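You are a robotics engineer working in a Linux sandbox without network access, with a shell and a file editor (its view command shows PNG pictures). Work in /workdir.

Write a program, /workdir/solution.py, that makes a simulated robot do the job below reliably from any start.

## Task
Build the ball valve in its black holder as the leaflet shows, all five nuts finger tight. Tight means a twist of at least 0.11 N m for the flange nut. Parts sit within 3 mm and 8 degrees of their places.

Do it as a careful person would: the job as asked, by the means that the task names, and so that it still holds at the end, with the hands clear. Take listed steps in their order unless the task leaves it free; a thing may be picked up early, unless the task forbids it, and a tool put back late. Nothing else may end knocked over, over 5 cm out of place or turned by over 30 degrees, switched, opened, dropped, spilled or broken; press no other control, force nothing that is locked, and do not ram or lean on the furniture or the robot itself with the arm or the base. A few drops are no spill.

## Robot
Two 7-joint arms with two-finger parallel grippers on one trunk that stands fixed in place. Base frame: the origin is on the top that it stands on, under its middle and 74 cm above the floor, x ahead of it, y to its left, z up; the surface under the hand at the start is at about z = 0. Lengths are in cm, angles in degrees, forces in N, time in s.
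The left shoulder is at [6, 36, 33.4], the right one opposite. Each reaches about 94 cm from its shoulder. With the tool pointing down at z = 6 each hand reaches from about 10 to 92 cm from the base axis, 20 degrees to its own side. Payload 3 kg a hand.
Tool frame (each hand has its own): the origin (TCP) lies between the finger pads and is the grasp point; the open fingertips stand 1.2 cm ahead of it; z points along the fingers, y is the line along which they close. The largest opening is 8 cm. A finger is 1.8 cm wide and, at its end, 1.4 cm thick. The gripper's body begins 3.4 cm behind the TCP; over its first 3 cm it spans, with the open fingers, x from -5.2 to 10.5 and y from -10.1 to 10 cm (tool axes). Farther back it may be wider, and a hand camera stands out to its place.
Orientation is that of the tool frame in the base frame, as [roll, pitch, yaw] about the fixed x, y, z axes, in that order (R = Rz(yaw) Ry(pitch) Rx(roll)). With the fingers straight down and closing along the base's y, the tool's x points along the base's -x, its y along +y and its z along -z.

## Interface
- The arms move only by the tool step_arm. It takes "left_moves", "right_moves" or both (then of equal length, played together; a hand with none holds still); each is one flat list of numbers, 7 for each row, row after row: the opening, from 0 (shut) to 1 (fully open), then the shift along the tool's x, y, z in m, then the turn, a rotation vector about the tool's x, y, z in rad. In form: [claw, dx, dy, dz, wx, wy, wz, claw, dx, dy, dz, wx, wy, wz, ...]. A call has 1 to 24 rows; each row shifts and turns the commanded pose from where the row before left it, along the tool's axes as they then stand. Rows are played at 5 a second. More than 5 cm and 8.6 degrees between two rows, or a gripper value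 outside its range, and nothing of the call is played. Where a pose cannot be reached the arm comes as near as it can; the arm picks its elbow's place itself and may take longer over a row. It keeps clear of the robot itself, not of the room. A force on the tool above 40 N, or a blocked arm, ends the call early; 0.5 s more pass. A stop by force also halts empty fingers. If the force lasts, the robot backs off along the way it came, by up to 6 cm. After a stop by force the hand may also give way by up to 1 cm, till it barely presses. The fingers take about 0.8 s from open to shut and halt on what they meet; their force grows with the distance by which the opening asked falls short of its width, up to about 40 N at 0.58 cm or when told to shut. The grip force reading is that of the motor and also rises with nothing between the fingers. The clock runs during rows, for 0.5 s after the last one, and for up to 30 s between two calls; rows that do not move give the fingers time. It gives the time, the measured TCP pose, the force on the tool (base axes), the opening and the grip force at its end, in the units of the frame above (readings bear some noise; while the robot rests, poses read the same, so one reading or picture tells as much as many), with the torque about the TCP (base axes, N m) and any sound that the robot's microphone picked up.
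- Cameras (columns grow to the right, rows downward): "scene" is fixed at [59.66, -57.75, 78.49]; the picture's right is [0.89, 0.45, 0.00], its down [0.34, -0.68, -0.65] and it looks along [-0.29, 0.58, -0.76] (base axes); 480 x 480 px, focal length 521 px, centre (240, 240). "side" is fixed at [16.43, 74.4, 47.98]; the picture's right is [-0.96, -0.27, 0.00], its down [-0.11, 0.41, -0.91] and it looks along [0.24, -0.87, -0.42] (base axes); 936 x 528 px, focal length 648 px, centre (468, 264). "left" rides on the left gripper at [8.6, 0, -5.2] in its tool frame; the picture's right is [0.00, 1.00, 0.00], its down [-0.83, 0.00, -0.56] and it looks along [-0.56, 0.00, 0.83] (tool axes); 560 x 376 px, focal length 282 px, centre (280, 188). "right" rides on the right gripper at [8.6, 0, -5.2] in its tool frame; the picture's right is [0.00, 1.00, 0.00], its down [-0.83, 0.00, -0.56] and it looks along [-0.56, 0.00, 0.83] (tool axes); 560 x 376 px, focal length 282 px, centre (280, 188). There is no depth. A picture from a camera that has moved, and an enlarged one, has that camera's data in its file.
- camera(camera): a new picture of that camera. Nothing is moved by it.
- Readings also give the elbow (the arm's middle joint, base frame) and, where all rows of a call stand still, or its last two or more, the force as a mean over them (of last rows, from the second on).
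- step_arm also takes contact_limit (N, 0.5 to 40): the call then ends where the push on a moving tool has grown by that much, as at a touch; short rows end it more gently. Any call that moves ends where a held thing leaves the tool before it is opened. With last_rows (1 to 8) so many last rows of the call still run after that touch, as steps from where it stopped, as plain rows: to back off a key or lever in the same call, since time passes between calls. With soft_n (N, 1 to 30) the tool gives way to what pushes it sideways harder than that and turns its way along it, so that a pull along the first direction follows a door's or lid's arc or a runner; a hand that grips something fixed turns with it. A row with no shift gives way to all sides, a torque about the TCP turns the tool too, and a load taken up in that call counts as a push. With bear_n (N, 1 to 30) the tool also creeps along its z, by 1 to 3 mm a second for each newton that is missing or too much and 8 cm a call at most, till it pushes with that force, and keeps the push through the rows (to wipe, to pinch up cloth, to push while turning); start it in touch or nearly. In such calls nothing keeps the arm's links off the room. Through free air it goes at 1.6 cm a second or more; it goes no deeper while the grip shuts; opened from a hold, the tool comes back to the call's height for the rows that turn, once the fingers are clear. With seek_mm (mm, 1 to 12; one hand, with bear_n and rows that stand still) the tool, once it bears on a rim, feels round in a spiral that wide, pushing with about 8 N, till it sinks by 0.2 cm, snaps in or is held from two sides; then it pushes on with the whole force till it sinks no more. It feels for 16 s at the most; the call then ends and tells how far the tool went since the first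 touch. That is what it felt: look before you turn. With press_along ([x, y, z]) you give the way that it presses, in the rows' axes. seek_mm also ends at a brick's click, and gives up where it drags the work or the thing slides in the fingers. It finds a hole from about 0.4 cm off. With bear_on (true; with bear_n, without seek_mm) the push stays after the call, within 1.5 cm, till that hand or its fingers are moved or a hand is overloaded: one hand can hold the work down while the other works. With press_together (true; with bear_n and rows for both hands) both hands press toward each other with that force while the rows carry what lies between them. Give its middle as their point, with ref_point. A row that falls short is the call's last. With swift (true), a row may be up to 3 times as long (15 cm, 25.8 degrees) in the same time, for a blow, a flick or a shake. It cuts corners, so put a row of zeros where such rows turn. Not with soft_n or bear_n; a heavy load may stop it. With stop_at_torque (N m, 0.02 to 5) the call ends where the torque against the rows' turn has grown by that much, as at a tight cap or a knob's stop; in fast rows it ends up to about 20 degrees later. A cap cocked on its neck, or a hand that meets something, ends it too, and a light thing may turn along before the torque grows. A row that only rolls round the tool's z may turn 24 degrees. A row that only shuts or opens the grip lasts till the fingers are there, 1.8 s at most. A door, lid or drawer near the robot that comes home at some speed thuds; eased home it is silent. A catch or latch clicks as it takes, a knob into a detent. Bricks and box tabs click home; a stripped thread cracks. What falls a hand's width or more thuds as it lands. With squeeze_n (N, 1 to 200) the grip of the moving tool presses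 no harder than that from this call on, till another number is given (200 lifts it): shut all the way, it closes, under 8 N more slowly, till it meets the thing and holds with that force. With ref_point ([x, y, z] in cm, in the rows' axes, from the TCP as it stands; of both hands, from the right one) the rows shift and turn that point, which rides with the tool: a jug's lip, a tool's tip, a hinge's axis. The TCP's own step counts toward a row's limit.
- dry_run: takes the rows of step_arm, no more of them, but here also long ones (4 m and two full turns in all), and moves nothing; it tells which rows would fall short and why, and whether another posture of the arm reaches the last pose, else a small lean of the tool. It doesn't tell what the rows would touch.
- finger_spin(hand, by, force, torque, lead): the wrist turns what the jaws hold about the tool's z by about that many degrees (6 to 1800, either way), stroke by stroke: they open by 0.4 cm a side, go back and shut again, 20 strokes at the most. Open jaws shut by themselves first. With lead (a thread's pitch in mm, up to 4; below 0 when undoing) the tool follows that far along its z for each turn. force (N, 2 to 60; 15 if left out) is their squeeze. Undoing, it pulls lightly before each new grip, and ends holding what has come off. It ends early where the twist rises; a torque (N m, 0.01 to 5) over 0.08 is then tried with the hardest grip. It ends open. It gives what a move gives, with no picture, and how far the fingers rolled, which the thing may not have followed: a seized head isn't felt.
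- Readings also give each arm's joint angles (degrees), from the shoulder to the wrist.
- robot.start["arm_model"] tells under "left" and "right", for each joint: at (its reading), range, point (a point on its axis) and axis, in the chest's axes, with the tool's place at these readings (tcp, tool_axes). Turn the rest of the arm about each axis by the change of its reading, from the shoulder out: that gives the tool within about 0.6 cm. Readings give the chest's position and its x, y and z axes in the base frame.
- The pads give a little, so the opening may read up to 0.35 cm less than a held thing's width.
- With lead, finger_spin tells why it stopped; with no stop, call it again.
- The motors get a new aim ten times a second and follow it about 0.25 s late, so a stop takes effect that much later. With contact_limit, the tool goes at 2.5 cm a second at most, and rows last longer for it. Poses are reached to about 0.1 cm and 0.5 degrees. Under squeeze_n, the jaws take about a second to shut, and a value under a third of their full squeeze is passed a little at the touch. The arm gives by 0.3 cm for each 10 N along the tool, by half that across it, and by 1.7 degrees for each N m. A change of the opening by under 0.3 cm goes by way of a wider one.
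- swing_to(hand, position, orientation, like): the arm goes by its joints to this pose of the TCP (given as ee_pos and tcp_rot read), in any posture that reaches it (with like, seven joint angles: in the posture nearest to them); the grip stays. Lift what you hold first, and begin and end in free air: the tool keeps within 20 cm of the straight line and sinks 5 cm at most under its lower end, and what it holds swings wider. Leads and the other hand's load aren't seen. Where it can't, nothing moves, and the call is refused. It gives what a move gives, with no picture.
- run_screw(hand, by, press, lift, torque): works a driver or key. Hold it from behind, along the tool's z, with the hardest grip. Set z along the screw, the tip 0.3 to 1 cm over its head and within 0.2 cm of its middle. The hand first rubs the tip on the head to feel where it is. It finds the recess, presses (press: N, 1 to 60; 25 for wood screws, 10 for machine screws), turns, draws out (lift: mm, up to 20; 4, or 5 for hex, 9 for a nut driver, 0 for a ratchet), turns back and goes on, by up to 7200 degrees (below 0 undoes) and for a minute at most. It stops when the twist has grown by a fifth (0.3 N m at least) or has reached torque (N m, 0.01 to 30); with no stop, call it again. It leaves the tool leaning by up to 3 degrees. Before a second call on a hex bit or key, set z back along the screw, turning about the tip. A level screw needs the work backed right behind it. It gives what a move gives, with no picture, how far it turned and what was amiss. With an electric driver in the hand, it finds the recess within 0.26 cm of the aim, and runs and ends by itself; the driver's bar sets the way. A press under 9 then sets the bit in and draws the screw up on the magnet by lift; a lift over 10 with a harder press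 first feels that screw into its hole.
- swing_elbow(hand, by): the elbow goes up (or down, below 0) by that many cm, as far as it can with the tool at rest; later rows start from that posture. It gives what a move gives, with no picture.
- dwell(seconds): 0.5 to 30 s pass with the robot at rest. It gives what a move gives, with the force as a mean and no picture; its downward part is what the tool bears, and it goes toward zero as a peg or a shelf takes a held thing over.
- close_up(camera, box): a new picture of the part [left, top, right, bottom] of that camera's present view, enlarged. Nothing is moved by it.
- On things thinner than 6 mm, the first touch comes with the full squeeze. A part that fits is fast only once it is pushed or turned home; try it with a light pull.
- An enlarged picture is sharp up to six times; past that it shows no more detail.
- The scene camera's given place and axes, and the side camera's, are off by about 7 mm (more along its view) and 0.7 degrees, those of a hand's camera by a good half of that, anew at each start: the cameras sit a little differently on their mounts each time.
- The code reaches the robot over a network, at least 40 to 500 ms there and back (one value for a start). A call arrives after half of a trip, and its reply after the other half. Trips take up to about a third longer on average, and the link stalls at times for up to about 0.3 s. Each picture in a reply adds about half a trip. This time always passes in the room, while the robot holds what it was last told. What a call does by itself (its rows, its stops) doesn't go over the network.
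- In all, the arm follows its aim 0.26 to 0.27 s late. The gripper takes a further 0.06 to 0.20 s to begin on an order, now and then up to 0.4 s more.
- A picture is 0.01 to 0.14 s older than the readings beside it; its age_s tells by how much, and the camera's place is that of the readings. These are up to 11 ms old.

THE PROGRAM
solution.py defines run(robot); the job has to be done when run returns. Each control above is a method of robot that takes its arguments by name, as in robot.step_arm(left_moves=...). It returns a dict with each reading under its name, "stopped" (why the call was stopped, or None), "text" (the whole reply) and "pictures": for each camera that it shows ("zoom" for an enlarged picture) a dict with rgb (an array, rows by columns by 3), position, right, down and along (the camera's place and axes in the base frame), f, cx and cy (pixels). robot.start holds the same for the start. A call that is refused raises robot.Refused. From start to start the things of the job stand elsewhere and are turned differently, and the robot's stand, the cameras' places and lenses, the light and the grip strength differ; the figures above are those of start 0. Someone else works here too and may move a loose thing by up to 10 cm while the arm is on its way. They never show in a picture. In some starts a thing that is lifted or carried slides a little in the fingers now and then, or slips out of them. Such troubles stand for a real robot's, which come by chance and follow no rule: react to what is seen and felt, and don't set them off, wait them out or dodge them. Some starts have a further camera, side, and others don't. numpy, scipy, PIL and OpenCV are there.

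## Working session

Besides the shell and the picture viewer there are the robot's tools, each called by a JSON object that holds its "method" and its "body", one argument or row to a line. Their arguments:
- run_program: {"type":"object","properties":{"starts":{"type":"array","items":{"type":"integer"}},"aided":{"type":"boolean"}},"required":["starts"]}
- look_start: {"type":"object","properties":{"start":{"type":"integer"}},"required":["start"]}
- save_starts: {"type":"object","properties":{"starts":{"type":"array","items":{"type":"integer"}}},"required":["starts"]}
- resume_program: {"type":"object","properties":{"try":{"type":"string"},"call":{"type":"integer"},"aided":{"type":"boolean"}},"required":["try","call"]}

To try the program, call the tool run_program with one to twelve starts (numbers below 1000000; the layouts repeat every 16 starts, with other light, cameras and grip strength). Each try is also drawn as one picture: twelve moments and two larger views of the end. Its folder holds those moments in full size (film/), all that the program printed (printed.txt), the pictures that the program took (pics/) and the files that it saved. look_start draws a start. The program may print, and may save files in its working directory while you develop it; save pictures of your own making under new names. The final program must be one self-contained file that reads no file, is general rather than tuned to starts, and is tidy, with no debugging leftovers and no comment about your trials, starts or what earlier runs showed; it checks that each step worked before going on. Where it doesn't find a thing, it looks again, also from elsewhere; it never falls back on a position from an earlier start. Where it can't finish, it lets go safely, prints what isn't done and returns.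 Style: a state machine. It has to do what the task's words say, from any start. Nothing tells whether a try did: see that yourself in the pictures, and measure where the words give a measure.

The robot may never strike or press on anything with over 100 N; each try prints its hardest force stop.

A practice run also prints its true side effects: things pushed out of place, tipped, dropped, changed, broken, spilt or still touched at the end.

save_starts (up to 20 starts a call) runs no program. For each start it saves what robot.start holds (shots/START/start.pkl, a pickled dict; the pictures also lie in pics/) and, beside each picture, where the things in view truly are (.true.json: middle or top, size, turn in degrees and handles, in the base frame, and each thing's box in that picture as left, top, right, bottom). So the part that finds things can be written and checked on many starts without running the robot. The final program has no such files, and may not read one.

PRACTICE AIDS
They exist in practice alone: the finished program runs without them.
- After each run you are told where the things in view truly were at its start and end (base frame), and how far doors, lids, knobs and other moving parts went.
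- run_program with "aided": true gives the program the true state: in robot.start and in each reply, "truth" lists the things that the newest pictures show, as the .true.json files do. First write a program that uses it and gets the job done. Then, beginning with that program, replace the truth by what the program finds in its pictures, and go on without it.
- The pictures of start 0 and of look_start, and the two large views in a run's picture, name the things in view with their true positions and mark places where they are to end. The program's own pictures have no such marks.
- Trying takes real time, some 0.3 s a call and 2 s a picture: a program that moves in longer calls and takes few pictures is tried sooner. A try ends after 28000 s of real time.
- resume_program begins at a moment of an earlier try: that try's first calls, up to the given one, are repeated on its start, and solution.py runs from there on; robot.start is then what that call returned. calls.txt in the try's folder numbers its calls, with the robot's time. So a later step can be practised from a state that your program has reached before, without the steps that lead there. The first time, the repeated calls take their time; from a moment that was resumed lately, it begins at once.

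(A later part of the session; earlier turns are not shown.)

```bash
cd /workdir && cat src/f_kinematics.py src/g_terrain.py src/h_arm.py
```

```text
# ---------------------------------------------------------------- kinematics


class Chain:
    """One arm's joints; all methods work on many postures at once."""

    EASY = np.radians([0, 0, 0, 110, 0, 70, -45])
    PULL = np.array([0.2, 0.3, 1.0, 0.2, 0.5, 0.3, 0.1])

    def __init__(self, model, chest):
        self.zero = np.radians(model["at"])
        self.low, self.high = np.radians(model["range"]).T
        self.points = apply(chest, model["point"])
        self.axes = unit(model["axis"]) @ chest[:3, :3].T
        axes = Rotation.from_matrix(np.transpose(model["tool_axes"])).as_matrix()
        self.tool = chest @ frame(model["tcp"], axes)
        self.cross = np.array([np.cross(np.eye(3), axis) for axis in self.axes])

    def forward(self, joints):
        """The tool poses, and each joint's point and axis."""
        delta = (joints - self.zero)[..., None, None]
        turns = np.eye(3) + np.sin(delta) * self.cross + (1 - np.cos(delta)) * (self.cross @ self.cross)
        moves = np.zeros(turns.shape[:2] + (4, 4))
        moves[..., :3, :3] = turns
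        moves[..., :3, 3] = self.points - np.einsum("njab,jb->nja", turns, self.points)
        moves[..., 3, 3] = 1
        for k in range(1, 7):
            moves[:, k] = moves[:, k - 1] @ moves[:, k]
        points = np.einsum("njab,jb->nja", moves[..., :3, :3], self.points) + moves[..., :3, 3]
        return moves[:, 6] @ self.tool, points, np.einsum("njab,jb->nja", moves[..., :3, :3], self.axes)

    def solve(self, goals, seeds, rounds=40, ease=0.0):
        """Postures near the seeds that reach the goals, and which of them do."""
        joints = np.array(seeds, float)
        for k in range(rounds + 1):
            tools, points, axes = self.forward(joints)
            twist = Rotation.from_matrix(goals[:, :3, :3] @ tools[:, :3, :3].transpose(0, 2, 1)).as_rotvec()
            error = np.c_[(goals[:, :3, 3] - tools[:, :3, 3]) / 30, twist]
            if k == rounds:
                return joints, np.abs(error).max(1) < 0.004
            jacobian = np.concatenate([np.cross(axes, tools[:, None, :3, 3] - points) / 30, axes], axis=2)
            mapping = jacobian @ np.linalg.inv(jacobian.transpose(0, 2, 1) @ jacobian + 0.002 * np.eye(6))
            crowding = np.maximum(self.low + 0.3 - joints, 0) - np.maximum(joints - self.high + 0.3, 0)
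            wish = (ease * self.PULL * (self.EASY - joints) + 0.5 * crowding) * (k < rounds - 4)
            step = wish + np.einsum("nja,na->nj", mapping, error - np.einsum("nja,nj->na", jacobian, wish))
            step /= np.maximum(np.abs(step).max(1, keepdims=True) / 0.5, 1)
            joints = np.clip(joints + step, self.low, self.high)

    def margin(self, joints, first=0):
        """Degrees left to the nearest limit of the joints from the first on."""
        return np.degrees(np.minimum(joints - self.low, self.high - joints)[..., first:].min(-1))

    def seeds(self, goals, elbow=0.0):
        """Elbow-up first guesses that face the goals."""
        seeds = np.tile(self.EASY, (len(goals), 1))
        sight = goals[:, :3, 3] - 21 * goals[:, :3, 2] - self.points[0]
        seeds[:, 0] = (np.arctan2(sight[:, 1], sight[:, 0]) - np.radians(elbow)) * self.axes[0, 2]
        seeds[:, 2] = np.radians(elbow) * self.axes[0, 2]
        tools, _, axes = self.forward(seeds)
        rolled = np.einsum("na,na->n", np.cross(tools[:, :3, 1], goals[:, :3, 1]), axes[:, 6])
        seeds[:, 6] += np.arctan2(rolled, np.einsum("na,na->n", tools[:, :3, 1], goals[:, :3, 1]))
        return np.clip(seeds, self.low, self.high)


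# ---------------------------------------------------------------- keeping clear


def block_points(slab, spacing):
    """Points on a block's front face and along its edges."""
    low, high = slab.hull().min(0), slab.hull().max(0)
    points = np.array(list(itertools.product(*(np.linspace(a, b, int(np.ceil((b - a) / spacing)) + 1)
                                               for a, b in zip(low, high)))))
    faces = (np.isclose(points, low) | np.isclose(points, high)).sum(1)
    return points[(faces >= 2) | np.isclose(points[:, 2], high[2])]


FINGER_POINTS = np.vstack([block_points(slab, spacing) for slab, spacing in zip(finger_blocks(0.002), (0.3, 0.5, 0.6) * 2)])
BODY_POINTS = np.vstack([block_points(slab, spacing)
                         for slab, spacing in zip(HAND_BLOCKS, (0.6, 1.0, 0.8, 0.8, 0.8, 2.0, 2.5))])


def finger_points(opening):
    return FINGER_POINTS + np.outer(np.sign(FINGER_POINTS[:, 1]) * opening / 2, Y)


class Terrain:
    """Height maps of everything on the table, each grown sideways by one of the margins."""

    MARGINS = (0.1, 0.3, 0.8)
    CORNER, CELLS, CELL = np.array([-30.0, -105.0]), (1350, 2100), 0.1

    def __init__(self, bodies):
        self.maps = np.zeros((len(self.MARGINS), *self.CELLS), np.float32)
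        hulls = [apply(pose, slab.hull()) for shape, pose in bodies for slab in shape.solids]
        for hull in sorted(hulls, key=lambda points: points[:, 2].max()):
            cells = (hull[:, :2] - self.CORNER)[:, ::-1] / self.CELL - 0.5
            polygon = cv2.convexHull(np.round(cells * 16).astype(np.int32))
            for heights, margin in zip(self.maps, self.MARGINS):
                cv2.fillConvexPoly(heights, polygon, hull[:, 2].max(), shift=4)
                cv2.polylines(heights, [polygon], True, hull[:, 2].max(), round(2 * margin / self.CELL) - 1, shift=4)

    def height(self, points, level=0):
        cells = ((np.asarray(points)[..., :2] - self.CORNER) / self.CELL).astype(np.int32)
        return self.maps[level, np.clip(cells[..., 0], 0, self.CELLS[0] - 1), np.clip(cells[..., 1], 0, self.CELLS[1] - 1)]

    def gaps(self, poses, points):
        """For each pose and margin, how far the lowest of the points stays above what is under it."""
        placed = points @ poses[:, :3, :3].transpose(0, 2, 1) + poses[:, None, :3, 3]
        return np.stack([(placed[..., 2] - self.height(placed, level)).min(1) for level in range(len(self.MARGINS))], axis=1)

    def hand_gaps(self, poses, *openings):
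        fingers = np.vstack([finger_points(opening) for opening in openings])
        return np.minimum(self.gaps(poses, fingers), self.gaps(poses, BODY_POINTS) - 0.15)

    def in_sight(self, point, eye):
        ray = point + np.outer(np.arange(3.0, np.linalg.norm(eye - point), 0.5), unit(eye - point))
        return bool((ray[:, 2] > self.height(ray, 2)).all())


# ---------------------------------------------------------------- the arms

CRUISE = 33.0  # the height from which a hand may swing freely over the leaflet
WIDE_OPEN = 8.0
DOWN = turn(Y, 180)
FOLDED, ERECT = (-45, 0, 100, 0, 125, 0), (0, 0, 55, 0, 125, 0)  # joints two to seven


def pointing(yaw, pitch=0.0):
    """Fingers down, the camera looking toward yaw; a positive pitch steepens its view."""
    return turn(Z, yaw) @ turn(Y, pitch) @ DOWN


def at_height(pose, z):
    return shift(z=z - pose[2, 3]) @ pose


class Arm:
    """One arm with its gripper and camera.  Both arms share the readings."""

    def __init__(self, robot, name, readings):
        self.robot, self.name, self.readings = robot, name, readings
        chest = frame(readings["chest position"], np.transpose(readings["chest axes"]))
        self.chain = Chain(readings["arm_model"][name], chest)
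        self.base = self.chain.points[0] * [1, 1, 0]
        self.mount = np.eye(4)
        self.camera_offset = np.zeros(3)
        self.aim = self.pose
        self.claw = WIDE_OPEN
        self.parked = None
        self.room = None
        self.steadying = False

    @property
    def pose(self):
        rotation = Rotation.from_euler("xyz", self.readings[f"{self.name}_tcp_rot"], degrees=True)
        return frame(self.readings[f"{self.name}_ee_pos"], rotation.as_matrix())

    @property
    def joints(self):
        return np.radians(self.readings[f"{self.name}_joint angles"])

    @property
    def opening(self):
        return self.readings[f"{self.name}_opening"]

    @property
    def torque(self):
        """About the vertical."""
        return self.readings[f"{self.name}_wrist_torque"][2]

    def steady_torque(self):
        """The mean of several fresh readings."""
        samples = []
        for _ in range(5):
            self.play(self.pause())
            samples.append(self.torque)
        return float(np.mean(samples))

    def bearing(self, point):
        return np.degrees(np.arctan2(*(point - self.base)[1::-1]))

    def postures(self, poses):
        """A roomy elbow-up posture for each pose, and its degrees to the nearest joint limit (-1: out of reach)."""
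        elbows = np.repeat([0.0, 40.0, -40.0], len(poses))
        goals = np.tile(poses, (3, 1, 1))
        joints, reached = self.chain.solve(goals, self.chain.seeds(goals, elbows), 30, 0.1)
        margins = np.where(reached, self.chain.margin(joints), -1).reshape(3, -1)
        best = np.argmax(np.minimum(margins, 8) - [[0], [0.5], [0.5]], axis=0)
        each = np.arange(len(poses))
        return joints.reshape(3, -1, 7)[best, each], margins[best, each]

    def rolls(self, degrees, sink):
        """Quick rows that roll the tool about its own axis and shift it along that."""
        count = int(np.ceil(abs(degrees) / 23.5))
        return [[self.claw / WIDE_OPEN, 0, 0, sink / 100 / count, 0, 0, np.radians(degrees) / count]] * count

    def rows(self, poses, step, turn_step=8.0):
        rows, last = [], self.aim
        for pose in poses:
            count = int(np.ceil(max(distance(last, pose) / step, angle_of(inverse(last) @ pose) / turn_step, 1e-3)))
            path = [between(last, pose, k / count) for k in range(count + 1)]
            for a, b in zip(path, path[1:]):
                change = inverse(a) @ b
                rows.append([self.claw / WIDE_OPEN, *(change[:3, 3] / 100), *rotvec(change)])
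            last = pose
        return rows

    def play(self, rows, **options):
        """Play rows and return why they were stopped, if they were."""
        stopped = None
        for first in range(0, len(rows), 24):
            batch = np.array(rows[first:first + 24], float)
            reply = self.robot.step_arm(**{f"{self.name}_moves": batch.ravel().tolist()}, **options)
            self.readings.update(reply)
            self.parked, stopped = None, reply["stopped"]
            for row in batch:
                self.aim = self.aim @ frame(100 * row[1:4], Rotation.from_rotvec(row[4:]).as_matrix())
            if stopped or distance(self.aim, self.pose) > 0.3 or angle_of(inverse(self.aim) @ self.pose) > 5:
                self.aim = self.pose
                return stopped or "out of reach"
        return stopped

    def move(self, *poses, step=4.0, turn_step=8.0, **options):
        return self.play(self.rows(poses, step, turn_step), **options)

    def home_in(self, *poses, **options):
        """A move whose first stretch makes up for how far the tool now stands from its aim."""
        lag = self.aim @ inverse(self.pose)
        return self.move(*[lag @ pose for pose in poses], **options)

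    def sink_to(self, pose):
        """Come straight down to the pose, ever more gently, unless something is in the way."""
        return self.move(shift(z=1.6) @ pose, step=1.5) or self.move(shift(z=0.45) @ pose, step=0.25, contact_limit=4) \
            or self.home_in(pose, step=0.15, contact_limit=4)

    def feel_in(self):
        """Bear down lightly and feel round till what is held sinks in."""
        self.play(self.pause(2), bear_n=6, seek_mm=3, press_along=(-self.aim[2, :3]).tolist())
        self.aim = self.pose

    def can_move(self, *poses):
        rows = np.array(self.rows(poses, 1e3, 1e3))
        return "fall short" not in self.robot.dry_run(**{f"{self.name}_moves": rows.ravel().tolist()})["text"]

    def pause(self, count=1):
        """Rows that stand still, so that the fingers can move."""
        return [[self.claw / WIDE_OPEN, 0, 0, 0, 0, 0, 0]] * count

    def set_opening(self, opening):
        self.claw = min(opening, WIDE_OPEN)
        return self.play(self.pause(2))

    def rise(self, height=CRUISE):
        if self.aim[2, 3] < height - 1 and self.move(at_height(self.aim, height)):
            self.move(at_height(self.aim, height))

    def swing(self, pose, joints):
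        """Go by the joints, if that way is clear of the room, and say whether it got there."""
        way = self.chain.forward(np.linspace(self.joints, joints, 16)[2:])[0]
        if self.room.hand_gaps(way, WIDE_OPEN)[:, 2].min() < 0:
            return False
        angles = Rotation.from_matrix(pose[:3, :3]).as_euler("xyz", degrees=True)
        try:
            reply = self.robot.swing_to(hand=self.name, position=pose[:3, 3].tolist(), orientation=angles.tolist(),
                                        like=np.degrees(joints).tolist())
        except self.robot.Refused:
            return False
        self.readings.update(reply)
        arrived = not reply["stopped"] and distance(pose, self.pose) < 0.3
        self.aim, self.parked = pose if arrived else self.pose, None
        return arrived

    def stand(self, posture, heading):
        joints = np.radians([np.clip(heading, -155, 155) * self.chain.axes[0, 2], *posture])
        return self.swing(self.chain.forward(joints[None])[0][0], joints)

    def travel(self, pose, joints):
        """Rise and swing to a high pose, if need be by way of the folded posture."""
        self.rise()
        if self.swing(pose, joints):
            return True
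        if not all(self.stand(FOLDED, self.bearing(at[:3, 3])) for at in (self.aim, pose)):
            return False
        return self.swing(pose, joints)

    def get_above(self, tool, joints):
        """Travel to a high pose from which the tool can sink straight to this pose, and say whether it can."""
        for height in (CRUISE, CRUISE - 6, CRUISE - 12):
            high = at_height(tool, max(height, tool[2, 3] + 6))
            (posture,), (reached,) = self.chain.solve(high[None], joints[None])
            if reached and self.chain.margin(posture) > 2:
                return self.travel(high, posture) and self.can_move(tool)
        return False

    def park(self, away_from):
        """Fold up; if the other arm is to work close by, turn away from there as well."""
        side = np.sign(self.base[1])
        near = np.linalg.norm((away_from - self.base)[:2]) < 38
        wanted = side * (np.clip(side * self.bearing(2 * self.base - away_from) % 360, 90, 150) if near else 15)
        if self.steadying or self.parked is not None and (not near or abs(wanted - self.parked) < 15):
            return
        if self.parked is None:
            self.rise()
            self.stand(FOLDED, self.bearing(self.aim[:3, 3]))
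        if self.stand(FOLDED, wanted):
            if near:
                self.stand(ERECT, wanted)
            self.parked = wanted

    def picture(self, point=None, size=None):
        """A view from the hand's camera, enlarged round the point so that it is size cm high."""
        if point is None:
            reply = self.robot.camera(camera=self.name)
        else:
            lens = self.readings["lenses"][self.name]
            local = apply(inverse(self.pose @ CAMERA @ self.mount), point)
            whole = np.array(lens["rgb"].shape[1::-1])
            box = whole * np.clip(size * lens["f"] / local[2] / whole[1], 1 / 6, 1)
            corner = np.clip(local[:2] / local[2] * lens["f"] + whole / 2 - box / 2, 0, whole - box)
            reply = self.robot.close_up(camera=self.name, box=np.r_[corner, corner + box].round().astype(int).tolist())
        picture, = reply["pictures"].values()
        view = View({**picture, "position": picture["position"] - self.camera_offset}, self.mount)
        view.blockers.append((Shape(finger_blocks(self.opening), 5.0), self.pose))
        return view
```

```bash
cd /workdir && cat src/i_bench.py
```

```text
# ---------------------------------------------------------------- what is known of the bench


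class Trouble(Exception):
    """Something did not go as it should."""


@dataclass
class Goals:
    """Poses to which a part may be brought, what each costs, and from how high above them it may be let go."""
    poses: np.ndarray
    costs: np.ndarray
    drop: float


class Bench:
    """Where things stand, and the looking that finds it out."""

    WALL = Shape([block((-150, 150), (47, 60), (0, 200))], 50.0)
    TABLE = np.array([(x, y, 0) for x in np.arange(-45, 54, 2.5) for y in np.arange(-30, 29, 2.5)])

    def __init__(self, robot, wanted):
        readings = {**robot.start, "lenses": robot.start["pictures"]}
        self.arms = [Arm(robot, name, readings) for name in ("left", "right")]
        self.active = None
        self.holder = self.leaflet = self.room = self.ground = None
        self.calibrated = False
        self.wanted = wanted  # the kind of each part that is still loose
        self.built = {}  # the poses of the parts that are in place, by their shapes
        self.spots = []
        self.blanks = []  # spots that turned out to be nothing
        self.chart()

    def bulky(self):
        bodies = [(TRUNK, np.eye(4))] + [(ARM_FOOT, frame(arm.base)) for arm in self.arms]
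        bodies += [(Shape(HAND_BLOCKS + finger_blocks(arm.opening), 5.0), arm.pose) for arm in self.arms if arm.steadying]
        return bodies + ([] if self.leaflet is None else [(LEAFLET_STAND, self.leaflet)])

    def fixed(self):
        return [] if self.holder is None else [(shape, self.holder) for shape in (HOLDER, TRAYS, RACKS, PEGS)]

    def scenery(self):
        return self.bulky() + self.fixed() + ([] if self.holder is None else [(self.WALL, self.holder)])

    def assembly(self):
        return [(shape, pose) for shape, poses in self.built.items() for pose in poses]

    def chart(self):
        self.room = Terrain(self.scenery() + self.assembly())
        self.ground = Terrain([] if self.holder is None else [(TRAYS, self.holder), (SHOULDERS, self.holder)])
        for arm in self.arms:
            arm.room = self.room

    def terrain(self, without=None):
        """Everything on the table but one spot or one built part's shape."""
        return Terrain(self.scenery() + [body for body in self.assembly() if body[0] is not without]
                       + [spot.body for spot in self.spots if spot is not without])

    def blocked(self, view):
        """The view, knowing what may stand in its way."""
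        view.blockers += [(RACKS, self.holder), (HOLDER, self.holder)] + self.assembly()
        return view

    def close_view(self, arm, point, size):
        return self.blocked(arm.picture(point, size))

    def other(self, arm):
        return self.arms[1 - self.arms.index(arm)]

    def use(self, arm, *points):
        """Get the other arm out of the way of work at these points."""
        other = self.other(arm)
        other.park(min(points, key=lambda point: np.linalg.norm(point - other.base)))
        self.active = arm

    def awkwardness(self, arm, point):
        return 0.02 * abs(np.linalg.norm(point - arm.base) - 47) + 0.28 * (arm is not self.active)

    def arms_for(self, point):
        """Both arms, the better placed one first."""
        return sorted(self.arms, key=lambda arm: self.awkwardness(arm, point))

    def look(self, arm, point, size, unlike=(), pitches=(0, 16, 32), height=CRUISE):
        """A view of the point from a high place, from another side than the earlier views, or None."""
        poses = np.array([aimed(pointing(arm.bearing(point) + yaw, pitch), point, height)
                          for yaw in range(-180, 180, 30) for pitch in pitches])
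        eyes = (poses @ CAMERA)[:, :3, 3]
        joints, margins = arm.postures(poses)
        usable = (margins > 3) & (self.room.hand_gaps(poses, WIDE_OPEN)[:, 2] > 2)
        costs = np.abs(joints - arm.joints).max(1) + 3 * np.array([not self.room.in_sight(point, eye) for eye in eyes])
        costs += 0.03 * (pitches[-1] - np.tile(pitches, 12)) * (size > 20)
        for view in unlike:
            costs += 0.12 * np.maximum(42 - np.array([angle_between(eye - point, view.eye - point) for eye in eyes]), 0)
        for k in [k for k in np.argsort(costs) if usable[k]][:4]:
            self.use(arm, point)
            if arm.travel(poses[k], joints[k]):
                return self.masked(arm.picture(point, size) if size < 70 else arm.picture())
        return None

    def masked(self, view):
        for shape, pose in self.bulky():
            view.mask(shape.solids, pose)
        return view

    def find_fixtures(self):
        """Find the holder, the trays and the leaflet, and calibrate both hand cameras on the holder."""
        for point in np.array([[34, 0, 0], [34, 25, 0], [34, -25, 0], [50, 0, 0], [25, 0, 0]], float):
            arm = self.arms_for(point)[0]
            view = self.look(arm, point, 70, pitches=(32,), height=43)
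            self.holder = find_holder(view) if view else None
            if self.holder is not None:
                break
        else:
            raise Trouble("the holder is not to be seen")
        self.chart()
        views = []
        for x in (0, -15, 15, 0):
            views += filter(None, [self.look(arm, apply(self.holder, [x, 17, 3]), 70, views, (16, 32), 43)])
            self.leaflet = find_leaflet(views, self.holder) if views else None
            if self.leaflet is not None:
                break
        else:
            raise Trouble("the leaflet is not to be seen")
        self.chart()
        self.calibrate()

    def calibrate(self):
        middle = apply(self.holder, [0, 0, 4])
        views, offsets = {}, []
        for arm in sorted(self.arms, key=lambda arm: arm is not self.active):
            self.use(arm, middle)
            views[arm] = []
            for yaw, pitch, height, aside in ((0, 30, CRUISE, 17), (0, 30, CRUISE, -17), (-80, 5, CRUISE, 0),
                                              (80, 5, CRUISE, 0), (70, 15, 15, 0), (0, 5, 15, 0), (-70, 15, 15, 0)):
                choices = np.array([aimed(pointing(arm.bearing(middle) + yaw + extra, pitch), middle, height) @ shift(y=aside)
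                                    for extra in (0, -20, 20, -40, 40)])
                high = np.array([at_height(pose, CRUISE) for pose in choices])
                joints, margins = arm.postures(np.concatenate([high, choices]))
                usable = (margins.reshape(2, -1).min(0) > 3) & (self.room.hand_gaps(choices, WIDE_OPEN)[:, 2] > 2)
                for k in np.flatnonzero(usable)[:2]:
                    if arm.travel(high[k], joints[k]) and (height == CRUISE or not arm.move(choices[k])):
                        views[arm].append(arm.picture(middle, 17))
                        offsets.append(views[arm][-1].reported[:3, 3] - (arm.pose @ CAMERA)[:3, 3])
                        break
        offset = np.median(offsets, axis=0)
        for view in itertools.chain(*views.values()):
            view.reported = shift(*-offset) @ view.reported
        mounts, self.holder = calibrate(views, self.holder)
        for arm in self.arms:
            arm.mount, arm.camera_offset = mounts[arm], arm.camera_offset + offset
            if len(views[arm]) < 4 or support(HOLDER_MARKS, self.holder, views[arm], 0.06) < 0.5:
                raise Trouble(f"the {arm.name} camera could not be calibrated")
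        self.calibrated = True
        self.chart()

    def sweep(self, points):
        """Views from above that between them show these points of the table."""
        points = points[Terrain(self.bulky() + [(HOLDER, self.holder)]).height(points, 2) < 1]
        views, tries = [], np.zeros(len(points))
        while len(points):
            nearer = np.argmin([np.linalg.norm(points - arm.base, axis=1) for arm in self.arms], axis=0)
            own = (nearer == self.arms.index(self.active)) ^ (tries == 1)
            arm = self.active = self.active if own.any() else self.other(self.active)
            pool = points[own] if own.any() else points
            near = np.linalg.norm(pool[:, None] - pool, axis=2) < 15
            group = pool[near[np.argmax(near.sum(1))]]
            middle = group[np.argmin(np.linalg.norm(group - group.mean(0), axis=1))]
            view = self.look(arm, middle, 29, height=CRUISE + 4)
            tries[np.linalg.norm(points - middle, axis=1) < 8] += 1
            left = tries < 3
            if view:
                view.mask(HOLDER.solids, self.holder)
                views.append(view)
                left &= ~view.shows(points, 20)
            points, tries = points[left], tries[left]
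        return views

    def survey(self, around=None, radius=16):
        """Note what lies on the table, or on the part of it round a point."""
        area = apply(self.holder, self.TABLE) if around is None else around * [1, 1, 0] + grid(radius, 2.5)
        area = area[apply(inverse(self.holder), area)[:, 1] < 30]
        views = self.sweep(area)
        racked = [spot for spot in self.spots if spot.kind is SEAT]
        for view in views:
            view.mask(LEAFLET_STAND.solids, self.leaflet, 8)
            for shape, pose in [(RACKS, self.holder)] + self.assembly() + [spot.body for spot in racked]:
                view.mask(shape.solids, pose, 2)
        self.spots = [spot for spot in self.spots if spot in racked or np.linalg.norm(area - spot.point, axis=1).min() > 4]
        wanted = [kind for kind in KINDS if self.wanted.count(kind) > len(racked) * (kind is SEAT)]
        self.spots += find_spots(views, area, self.spots + self.blanks, wanted, self.ground)
        pegs = apply(self.holder, PEGS.rims[0])
        for spot in self.spots:
            if not spot.views and np.linalg.norm((pegs - spot.point)[:, :2], axis=1).min() < 1:
                spot.guesses = {kind: (pose, worth - 0.15) for kind, (pose, worth) in spot.guesses.items()}

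    def note_racks(self):
        """The racks' places are worth a close look in any case."""
        for kind, (x, y) in zip((SEAT, SEAT, BALL), (*SEAT_RACKS, BALL_CUP)):
            pose = self.holder @ shift(x, y, 0.8 - kind.lowest(UPRIGHT))
            if kind in self.wanted and not any(spot.covers(pose[:3, 3], 1) for spot in self.spots):
                self.spots.append(Spot(pose[:3, 3], {kind: (pose, 0.8)}))

    def examine(self, spot, kind):
        """Look closely at a spot to learn what lies there, and just how."""
        point, size = spot.guesses[kind][0][:3, 3], 2 * kind.reach + 5
        kinds = [each for each in spot.guesses if each is kind or each in self.wanted and spot.merit(each) > 0.6]
        views = []
        for arm in self.arms_for(point):
            while len(views) < 3 and (view := self.look(arm, point, size, views)):
                views.append(self.blocked(view))
                if len(views) > 1:
                    spot.guesses = {each: locate(each, views, point, 1.5, self.ground, each is kind) for each in kinds}
                    if not 0.6 < spot.merit(kind) < 0.95:
                        break
            if len(views) > 1:
                break
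        spot.views = views
        if len(views) < 2 or spot.kind is None or spot.merit(spot.kind) < 0.8:
            self.spots.remove(spot)
            self.blanks.append(Spot(point, {kind: (frame(point), 0.0)}))
            return False
        found = spot.kind
        spot.guesses = {found: (settled(found, spot.pose, views, self.ground), spot.merit(found))}
        spot.point = spot.pose[:3, 3]
        self.spots = [other for other in self.spots if other.views or not spot.covers(other.pose[:3, 3], 0.5)]
        return found is kind

    def find(self, kind, passed=()):
        """A part of this kind, freshly examined.  Where one has gone from its spot, it is sought round there."""
        self.blanks = []
        for surveys in range(3):
            if surveys:
                self.note_racks()
                self.survey()
            for _ in range(8):
                spots = [spot for spot in self.spots if spot.promise(kind) > 0.3 and spot not in passed]
                if not spots:
                    break
                spot = max(spots, key=lambda spot: spot.promise(kind))
                sure = spot.kind is kind and spot.merit(kind) > 0.85
                if self.examine(spot, kind):
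                    if self.wanted.count(kind) == 1:
                        self.forget(kind, spot)
                    return spot
                if sure and spot not in self.spots:
                    self.survey(spot.point)
        raise Trouble(f"no {kind.name} is to be seen")

    def resting_places(self, kind, arm, terrain):
        """Goals on two open stretches of the table.  Upright is best; a part on its side should point at the arm."""
        points = apply(self.holder, self.TABLE)
        under = terrain.height(points[:, None] + grid(min(kind.reach, 7.5) + 2.5, 0.7), 2)
        crowding = (terrain.height(points[:, None] + grid(22, 3)) > 5).mean(1)
        costs = 8 * crowding + [self.awkwardness(arm, point) for point in points]
        costs += 100 * ((np.ptp(under, axis=1) > 0.1) | (under.max(1) > 1))
        rests = [rest for rest in kind.rests if tilt_of(rest) < 1 or 85 < tilt_of(rest) < 105]
        if kind in (NUT, PACKING_RING, BUSH):  # these drop upright from a slant
            rests += spun([turn(Y, tilt) @ turn(Z, 30) for tilt in (18, 30)], 20)
        poses, worths = [], []
        for _ in range(2):
            k = np.argmin(costs)
            for rest in rests:
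                poses.append(shift(*points[k, :2], under[k].max() - kind.lowest(rest)) @ rest)
                astray = angle_between(rest[:3, 2], arm.base - points[k]) / 90
                worths.append(tilt_of(rest) / 50 + (1 + astray) * (tilt_of(rest) > 60))
            costs += 50 * (np.linalg.norm(points - points[k], axis=1) < 15)
        poses = (np.array(poses)[:, None] @ np.array(kind.twins)).reshape(-1, 4, 4)
        return Goals(poses, np.repeat(worths, len(kind.twins)), 0.3 if kind in (BALL, SEAT) else 0.7)

    def forget(self, kind, but):
        """No other spot can be of this kind."""
        for spot in self.spots:
            if spot is not but:
                spot.guesses.pop(kind, None)
        self.spots = [spot for spot in self.spots if spot.guesses]


def aimed(attitude, point, height):
    """The tool pose of this attitude and height whose camera looks at the point."""
    camera = attitude @ CAMERA
    away = (height + camera[2, 3] - point[2]) / camera[2, 2]
    return frame(point + away * camera[:3, 2] - camera[:3, 3]) @ attitude
```

```bash
cd /workdir && cat src/j_grips.py src/k_nuts.py
```

```text
# ---------------------------------------------------------------- grips

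FINGERTIP = 1.2
HOVER = 4.5
STROKE = 60.0  # degrees that a nut is turned between two grips


@dataclass
class Pinch:
    """Where a part may be taken between the fingers, in the part's own frame."""
    centre: tuple
    width: float
    face: tuple  # half the level length and half the height of the faces that the pads meet
    depth: float  # how far the fingertips should reach past the centre
    slants: tuple  # pitches of the hand about the line along which the fingers close
    yaws: tuple = (0,)
    rolls: tuple = (0,)  # tilts of that line against the part
    asides: tuple = (0,)  # shifts of the hand across its pads
    cost: float = 0.0
    exact: bool = True  # if not, the part may shift as the pads close, and has to be laid down and taken anew
    endwise: bool = False  # the fingers close along the part's axis


def either_way(*angles):
    return tuple(sorted({sign * angle for angle in angles for sign in (1, -1)}))


def toppled(centre, diameter, face, height, yaws=(0,)):
    """The pinches for a small round part that lies on its side or upside down."""
    return [Pinch(centre, diameter, face, 0.4, STEEP, yaws, asides=either_way(0, 0.4), cost=0.5, exact=False),
            Pinch((0, 0, 0), height, (0.4, 0.4 * diameter), 0.5, either_way(0, 15), yaws, either_way(0, 10),
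                  cost=0.8, exact=False, endwise=True)]


LEVEL, LEANING = either_way(0, 4, 8, 12, 20), either_way(0, 10, 20, 30, 40)
STEEP = either_way(48, 56, 64, 72, 82, 100, 120, 135, 143)
ALL_ROUND = tuple(range(0, 180, 15))
PINCHES = {
    SEAT: [Pinch((0, 0, 1.5), 0.62, (1.2, 0.38), 0.6, LEANING, (90,)),
           Pinch((0, 0, 0.9), 3.8, (0.3, 0.5), 0.5, STEEP, cost=0.5, exact=False)],
    BALL: [Pinch((0, 0, 7.0), 0.81, (0.4, 0.45), 0.4, LEANING, (0, 90)),
           Pinch((0, 0, 5.4), 1.19, (0, 0.5), 0.5, either_way(35, 48, 56, 64, 72), ALL_ROUND, cost=0.8),
           Pinch((0, 0, 3.4), 1.19, (0, 0.5), 0.6, either_way(64, 82, 100), ALL_ROUND, cost=0.8, exact=False)],
    THRUST_WASHER: [Pinch((0, 0, 0), 2.2, (0, 0.135), 0.45, LEVEL)],
    GASKET: [Pinch((x, 0, 0), 5.6, (0.5, 0.1), 0.5, LEVEL, rolls=either_way(0, 3, 6, 9, 12), cost=cost)
             for x, cost in ((3.0, 0), (2.4, 0.3), (1.5, 0.6), (0, 1))],
    BONNET: [Pinch((0, 0, 1.65), 2.8, (0, 0.6), 0.25, LEANING, ALL_ROUND)],
    NUT: [Pinch((0, 0, 0.05), 1.3, (0.35, 0.5), 0.25, LEANING),
          Pinch((0, 0, 0.05), 1.5, (0, 0.5), 0.25, LEANING, (30,), cost=0.5),
          *toppled((0, 0, -0.55), 1.66, (0, 0), 1.18, (0, 30))],
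    PACKING_RING: [Pinch((0, 0, 0), 2.0, (0, 0.37), 0.22, LEANING), *toppled((0, 0, 0), 2.0, (0, 0.37), 0.76)],
    BUSH: [Pinch((0, 0, 0.25), 2.73, (0, 0.37), 0.3, LEANING), *toppled((0, 0, 0.25), 2.73, (0, 0.37), 1.28)],
    LEVER: [Pinch((x, 0, 0), 1.93, (0.9, 0.26), 0.6, LEANING, (yaw,), rolls, cost=cost, exact=rolls == (0,))
            for x, yaw, cost in ((-2.8, 0, 0), (-1.6, 0, 0.5), (0, 0, 1), (-2.8, 180, 2))
            for rolls in ((0,), either_way(12, 24))],
    STEEL_WASHER: [Pinch((0, 0, 0), 2.15, (0, 0.1), 0.3, LEVEL)],
}


class Grip:
    """One pinch with one attitude of the hand.  tool is the hand's pose in the part's frame."""

    def __init__(self, kind, pinch, yaw, slant, roll=0, aside=0):
        self.width, self.centre, self.exact = pinch.width, np.array(pinch.centre, float), pinch.exact
        self.cost = pinch.cost + abs(slant) / 90 + abs(roll) / 30 + abs(aside) / 2
        self.thin = 0 < pinch.face[1] < 0.15
        self.full_bite = min(2 * pinch.face[1], 0.6) or 0.45
        level = frame(pinch.centre) @ turn(Z, yaw) @ turn(X, 90 * pinch.endwise)
        self.faces = apply(level, [[(a * pinch.face[0], side * pinch.width / 2, b * pinch.face[1])
                                    for a in (-1, 0, 1) for b in np.linspace(-1, 1, 7)] for side in (1, -1)])
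        steep = slant not in LEANING + LEVEL
        depth = pinch.depth + pinch.width / 2 * abs(np.sin(np.radians(roll)))
        aside += 0 if steep else 0.4 * np.clip(slant / 30, -1, 1)
        self.tool = level @ turn(X, roll) @ pointing(0, slant) @ shift(aside, 0, depth - FINGERTIP)
        away = -self.tool[:3, 2] if steep else level[:3, 2]
        opening = pinch.width * (1 + abs(roll) / 100) + 0.1
        fingers = Shape(finger_blocks(opening), 5.0)
        for _ in range(30):
            deeper = frame(-0.1 * away) @ self.tool
            if max(fingers.depth(apply(inverse(deeper), kind.shape.rims[0])).max(),
                   kind.shape.depth(apply(deeper, finger_points(opening))).max()) < 0:
                break
            self.tool = frame(0.05 * away) @ self.tool

    def bite(self, held):
        """How deep the faces lie between the pads, as a share of a full bite.  held: the part in the tool's frame."""
        x, _, z = np.moveaxis(apply(held, self.faces), -1, 0)
        return min(np.minimum(0.9 - np.abs(x), FINGERTIP - z).max(1).min() / self.full_bite, 1.0)

    def centred(self, held):
        """The part's pose in the tool's frame once the pads have closed on it."""
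        centre = apply(held, self.centre)
        squared = align(held[:3, :3] @ self.tool[:3, 1], Y)
        return frame(centre * [1, 0, 1]) @ squared @ frame(-centre) @ held


@functools.cache
def grips_of(kind):
    grips = [Grip(kind, pinch, *way) for pinch in PINCHES[kind]
             for way in itertools.product(pinch.yaws, pinch.slants, pinch.rolls, pinch.asides)]
    return [grip for grip in grips if grip.bite(inverse(grip.tool)) > 0.35]


@dataclass(eq=False)
class Reach:
    """A pose of the tool for picking or placing, and the pose of the part that goes with it."""
    tool: np.ndarray
    part: np.ndarray
    cost: float
    lift: float  # how much higher the hand has to stay so as to touch nothing
    grip: Grip
    opening: float
    arm: Arm = None
    joints: np.ndarray = None

    @property
    def raised(self):
        return shift(z=self.lift) @ self.tool

    @property
    def held(self):
        return inverse(self.raised) @ self.part

    def like(self, other):
        return self.arm is other.arm and angle_between(self.tool[:3, 2], other.tool[:3, 2]) < 15 \
            and angle_of(inverse(self.tool) @ other.tool) < 50


def lean_cost(tools):
    return np.degrees(np.arccos(np.clip(-tools[:, 2, 2], -1, 1))) / 70


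def pick_options(grip, poses, least_bite, terrain):
    """The ways to close this grip on a part; poses are all the same to the eye."""
    tools = poses @ grip.tool
    usable = (tools[:, 2, 2] < -0.6) & (np.abs(tools[:, 2, 1]) < 0.6)
    poses, tools, found = poses[usable], tools[usable], {}
    for spare, extra in ((0.6, 0.4), (1.4, 0.0)) if usable.any() else ():
        gaps = terrain.hand_gaps(tools, grip.width, grip.width + spare)
        lifts = np.maximum((-0.07 if grip.thin else 0.08) - gaps[:, 0], 0)
        costs = grip.cost + extra + lean_cost(tools) + (gaps[:, 1:] + lifts[:, None] < -0.02) @ [0.6, 0.2]
        for k, (pose, tool, lift, cost) in enumerate(zip(poses, tools, lifts, costs)):
            option = Reach(tool, pose, cost, lift, grip, grip.width + spare)
            bite = grip.bite(option.held)
            option.cost += 2.5 * (1 - bite)
            if bite > least_bite and (k not in found or option.cost < found[k].cost):
                found[k] = option
    return list(found.values())


def place_options(grip, held, goals, terrain):
    """The ways to bring the held part to one of the goals, or to just above it."""
    tools = goals.poses @ inverse(held)
    usable = (tools[:, 2, 2] < -0.3) & (np.abs(tools[:, 2, 1]) < 0.6)
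    poses, tools = goals.poses[usable], tools[usable]
    if not usable.any():
        return []
    lifts = np.maximum(0.1 - terrain.hand_gaps(tools, grip.width, grip.width + 0.8), 0)
    tight = lifts[:, 1] > goals.drop
    chosen = np.where(tight, lifts[:, 0], lifts[:, 1])
    costs = 0.4 * tight + 0.15 * (lifts[:, 2] > goals.drop) + 0.6 * chosen / goals.drop + 0.5 * lean_cost(tools)
    return [Reach(tool, pose, cost, lift, grip, grip.width + 0.8)
            for tool, pose, cost, lift in zip(tools, poses, costs + goals.costs[usable], chosen) if lift <= goals.drop]


def reachable(arm, options, above):
    """Those of the options that the arm reaches, also from so far above, with their postures; the best first."""
    if not options:
        return []
    tools = np.array([option.raised for option in options])
    joints, margins = arm.postures(np.concatenate([tools, shift(z=above) @ tools]))
    joints, margins = joints[:len(tools)], margins.reshape(2, -1).min(0)
    costs = 0.06 * np.maximum(18 - margins, 0) + 0.06 * np.abs(joints - arm.joints).max(1)
    found = [replace(option, cost=option.cost + cost, arm=arm, joints=posture)
             for option, cost, posture, margin in zip(options, costs, joints, margins) if margin > 4]
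    return cheapest(found)


def cheapest(options, count=None):
    return sorted(options, key=lambda option: option.cost)[:count]


def diverse(options, count):
    """The best options, passing over those that are much like a better one."""
    chosen = []
    for option in cheapest(options):
        if len(chosen) < count and not any(option.like(other) for other in chosen):
            chosen.append(option)
    return chosen


def plan(bench, grips, poses, least_bite, goals, terrain):
    """Ways to pick a part from which the same arm can bring it to one of the goals, the best first."""
    choices, plans = [], []
    for grip in grips:
        picks = cheapest(pick_options(grip, poses, least_bite, terrain))
        places = cheapest(place_options(grip, picks[0].held, goals, terrain), 40) if picks else []
        if places:
            choices.append((picks[0].cost + places[0].cost, picks, places))
    for least, picks, places in sorted(choices, key=lambda choice: choice[0]):
        if plans and least > cheapest(plans)[0].cost + (-0.2 if len(diverse(plans, 6)) == 6 else 1.0):
            break
        for arm in bench.arms:
            starts = reachable(arm, picks, 10)
            ends = reachable(arm, places, 8) if starts else []
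            for start in starts if ends else []:
                onward = min(end.cost + 0.08 * np.abs(end.joints - start.joints).max() for end in ends)
                plans.append(replace(start, cost=start.cost + onward + bench.awkwardness(arm, start.part[:3, 3])))
    return diverse(plans, 6)


def free_options(bench, options, point):
    """The options that an arm which is not steadying the lever reaches, the best first."""
    return cheapest([replace(option, cost=option.cost + bench.awkwardness(arm, point))
                     for arm in bench.arms if not arm.steadying for option in reachable(arm, options, 10)])


def spin_options(bench, nut, home):
    """Upright poses of the hand round a nut that is home, from which it can roll half a stroke either way."""
    grip, terrain, options = cheapest(grips_of(NUT))[0], bench.terrain(without=NUT.shape), []
    rolls = np.array([turn(Z, roll) for roll in np.linspace(-0.6, 0.7, 7) * STROKE])
    for yaw in range(0, 360, 10):
        tool = home @ turn(Z, yaw) @ grip.tool
        gaps = terrain.hand_gaps(tool @ rolls, 1.3, 2.1).min(0)
        if gaps[0] > 0:
            behind_stem = angle_between(tool[:2, 0], (bench.holder - home)[:2, 3]) < 45 and home[2, 3] < 10
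            cost = (gaps[1:] < 0) @ [1.0, 0.3] + 0.4 * behind_stem
            options.append(Reach(tool, home, cost, max(nut[2, 3] - home[2, 3], 0), grip, 2.1))
    return diverse([option for option in free_options(bench, options, nut[:3, 3])
                    if option.arm.chain.margin(option.joints, 6) > STROKE], 4)


def squaring_options(bench, ball):
    """Ways to take the square of the stem, above the gland bush."""
    terrain, options = bench.terrain(without=BALL.shape), []
    for yaw, slant in itertools.product(range(0, 360, 90), either_way(0, 10, 20)):
        grip = Grip(BALL, PINCHES[BALL][0], yaw, slant)
        lift = max(0.15 - terrain.hand_gaps(ball[None] @ grip.tool, 0.8, 2.4)[0, 0], 0)
        if lift < 0.4:
            options.append(Reach(ball @ grip.tool, ball, grip.cost + lift, lift, grip, 2.4))
    return diverse(free_options(bench, options, ball[:3, 3]), 4)


def steadying_options(bench, lever):
    """Ways to set the fingers as a fork round the lever's end, which leave room for the other hand above the stem."""
    terrain, options = bench.terrain(without=LEVER.shape), []
    for (yaw, side), slant, skew in itertools.product(((0, 1), (180, -1)), (25, 35, 45, 55, 65), either_way(0, 15, 25)):
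        width = 1.93 + 2.3 * np.tan(np.radians(abs(skew))) / np.cos(np.radians(slant))
        grip = Grip(LEVER, Pinch((2.7, 0, 0), width, (0.9, 0.26), 1.2, ()), yaw + skew, side * slant)
        if terrain.hand_gaps(lever[None] @ grip.tool, width + 2)[0, 2] > 0:
            cost = abs(slant - 55) / 30 + abs(skew) / 20 + 0.5 * (side > 0)
            options.append(Reach(lever @ grip.tool, lever, cost, 0.0, grip, width + 2))
    return reachable(max(bench.arms, key=lambda arm: arm.base @ lever[:3, 0]), options, 12)[:8]


# ---------------------------------------------------------------- turning nuts

THREAD_PITCH = 0.125
SNUG = 0.1  # the twist, in N m, that ends the quick strokes
TIGHT = 0.17  # the twist that a nut is left with
TIGHT_ENOUGH = 0.135  # what has to do where the fingers keep slipping on the hexagon


class Spanner:
    """A hand that stands round a nut and turns it.  Rolls count clockwise as seen from above."""

    def __init__(self, bench, reach, nut):
        self.bench, self.arm, self.reach, self.nut = bench, reach.arm, reach, nut
        self.needed = TIGHT
        self.turned = 0.0  # degrees rolled with the hardest grip

    @property
    def height(self):
        """Of the nut above its place."""
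        return max(self.nut[2, 3] - self.reach.part[2, 3], 0.0)

    def tool(self, roll):
        axis = self.reach.part[:3, 3]
        return shift(z=self.height) @ frame(axis) @ turn(Z, -roll) @ frame(-axis) @ self.reach.tool

    def fasten(self):
        """Run the nut down, tighten it and draw back."""
        self.arm.sink_to(self.tool(-STROKE / 2))
        snug = self.height < 0.2
        for _ in range(30):
            self.measure()
            before = self.height
            if not snug:
                stopped = self.spin(STROKE, 1.1, stop_at_torque=SNUG)
                snug = stopped or before < 0.22
            elif (twist := self.tighten()) < self.needed:
                snug = twist > 0.06 or before < 0.1
                self.needed = max(self.needed - 0.012 * (twist > TIGHT_ENOUGH), TIGHT_ENOUGH)
            elif before > 0.3:  # jammed on the way down
                self.spin(-STROKE, 0)
                snug = False
            else:
                self.measure()
                self.arm.move(shift(z=HOVER) @ self.arm.aim)
                return
        raise Trouble("it does not get tight")

    def spin(self, stroke, claw, **options):
        """One turn in quick strokes; says whether they were stopped."""
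        arm, rows = self.arm, []
        if angle_of(inverse(arm.pose) @ self.tool(-stroke / 2)) > 3 or distance(arm.pose, self.tool(0)) > 0.04:
            arm.home_in(self.tool(-stroke / 2))
        for opening, degrees, sink in ((claw, stroke, THREAD_PITCH * stroke / 360), (self.reach.opening, -stroke, 0)) * 6:
            arm.claw = opening
            rows += arm.pause() + arm.rolls(degrees, sink)
        stopped = arm.play(rows, **options)
        if stopped:
            arm.set_opening(self.reach.opening)
        return bool(stopped)

    def tighten(self):
        """One slow stroke with the hardest grip, set square on the flats.  Returns the twist that the nut bore."""
        arm = self.arm
        roll = wrap(yaw_of(self.tool(0) @ inverse(self.reach.grip.tool)) - yaw_of(self.nut) + 5, 60) - 5
        arm.home_in(self.tool(roll))
        arm.set_opening(0)
        narrowest, twist, borne = arm.opening, SNUG, 0.0
        while roll < 0.6 * STROKE and borne < self.needed and 0.9 < arm.opening < narrowest + 0.1:
            degrees = float(np.clip(60 * (TIGHT - twist), 3, 8))
            arm.play(arm.rolls(degrees, THREAD_PITCH * degrees / 360))
            roll, self.turned = roll + degrees, self.turned + degrees
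            twist = (twist + 3 * arm.torque) / 4
            if twist > self.needed - 0.055:
                twist = arm.steady_torque()
            narrowest, borne = min(narrowest, arm.opening), max(borne, twist)
        arm.set_opening(self.reach.opening)
        return borne

    def measure(self):
        """Follow the nut's height and the turn of its hexagon; the stem may hide it at some rolls."""
        poses = [self.nut @ turn(Z, yaw) for yaw in range(0, 60, 10)]
        for roll in (None, -STROKE / 2, STROKE / 2, 0):
            if roll is not None:
                self.arm.home_in(self.tool(roll))
            view = self.bench.close_view(self.arm, self.nut[:3, 3], 4.2).without(NUT.shape)
            found = search(NUT.shape, poses, [view], grid(0, 1, np.arange(-0.25, 0.16, 0.04)), 0.05)[:2]
            nut, worth = best_fit(NUT, [pose for _, pose in found], [view], (0.02, 0.02, 0.1, 0.5, 0.5, 8))
            if worth > 0.85:
                self.nut = nut
                return
        raise Trouble("it is no longer to be seen")
```

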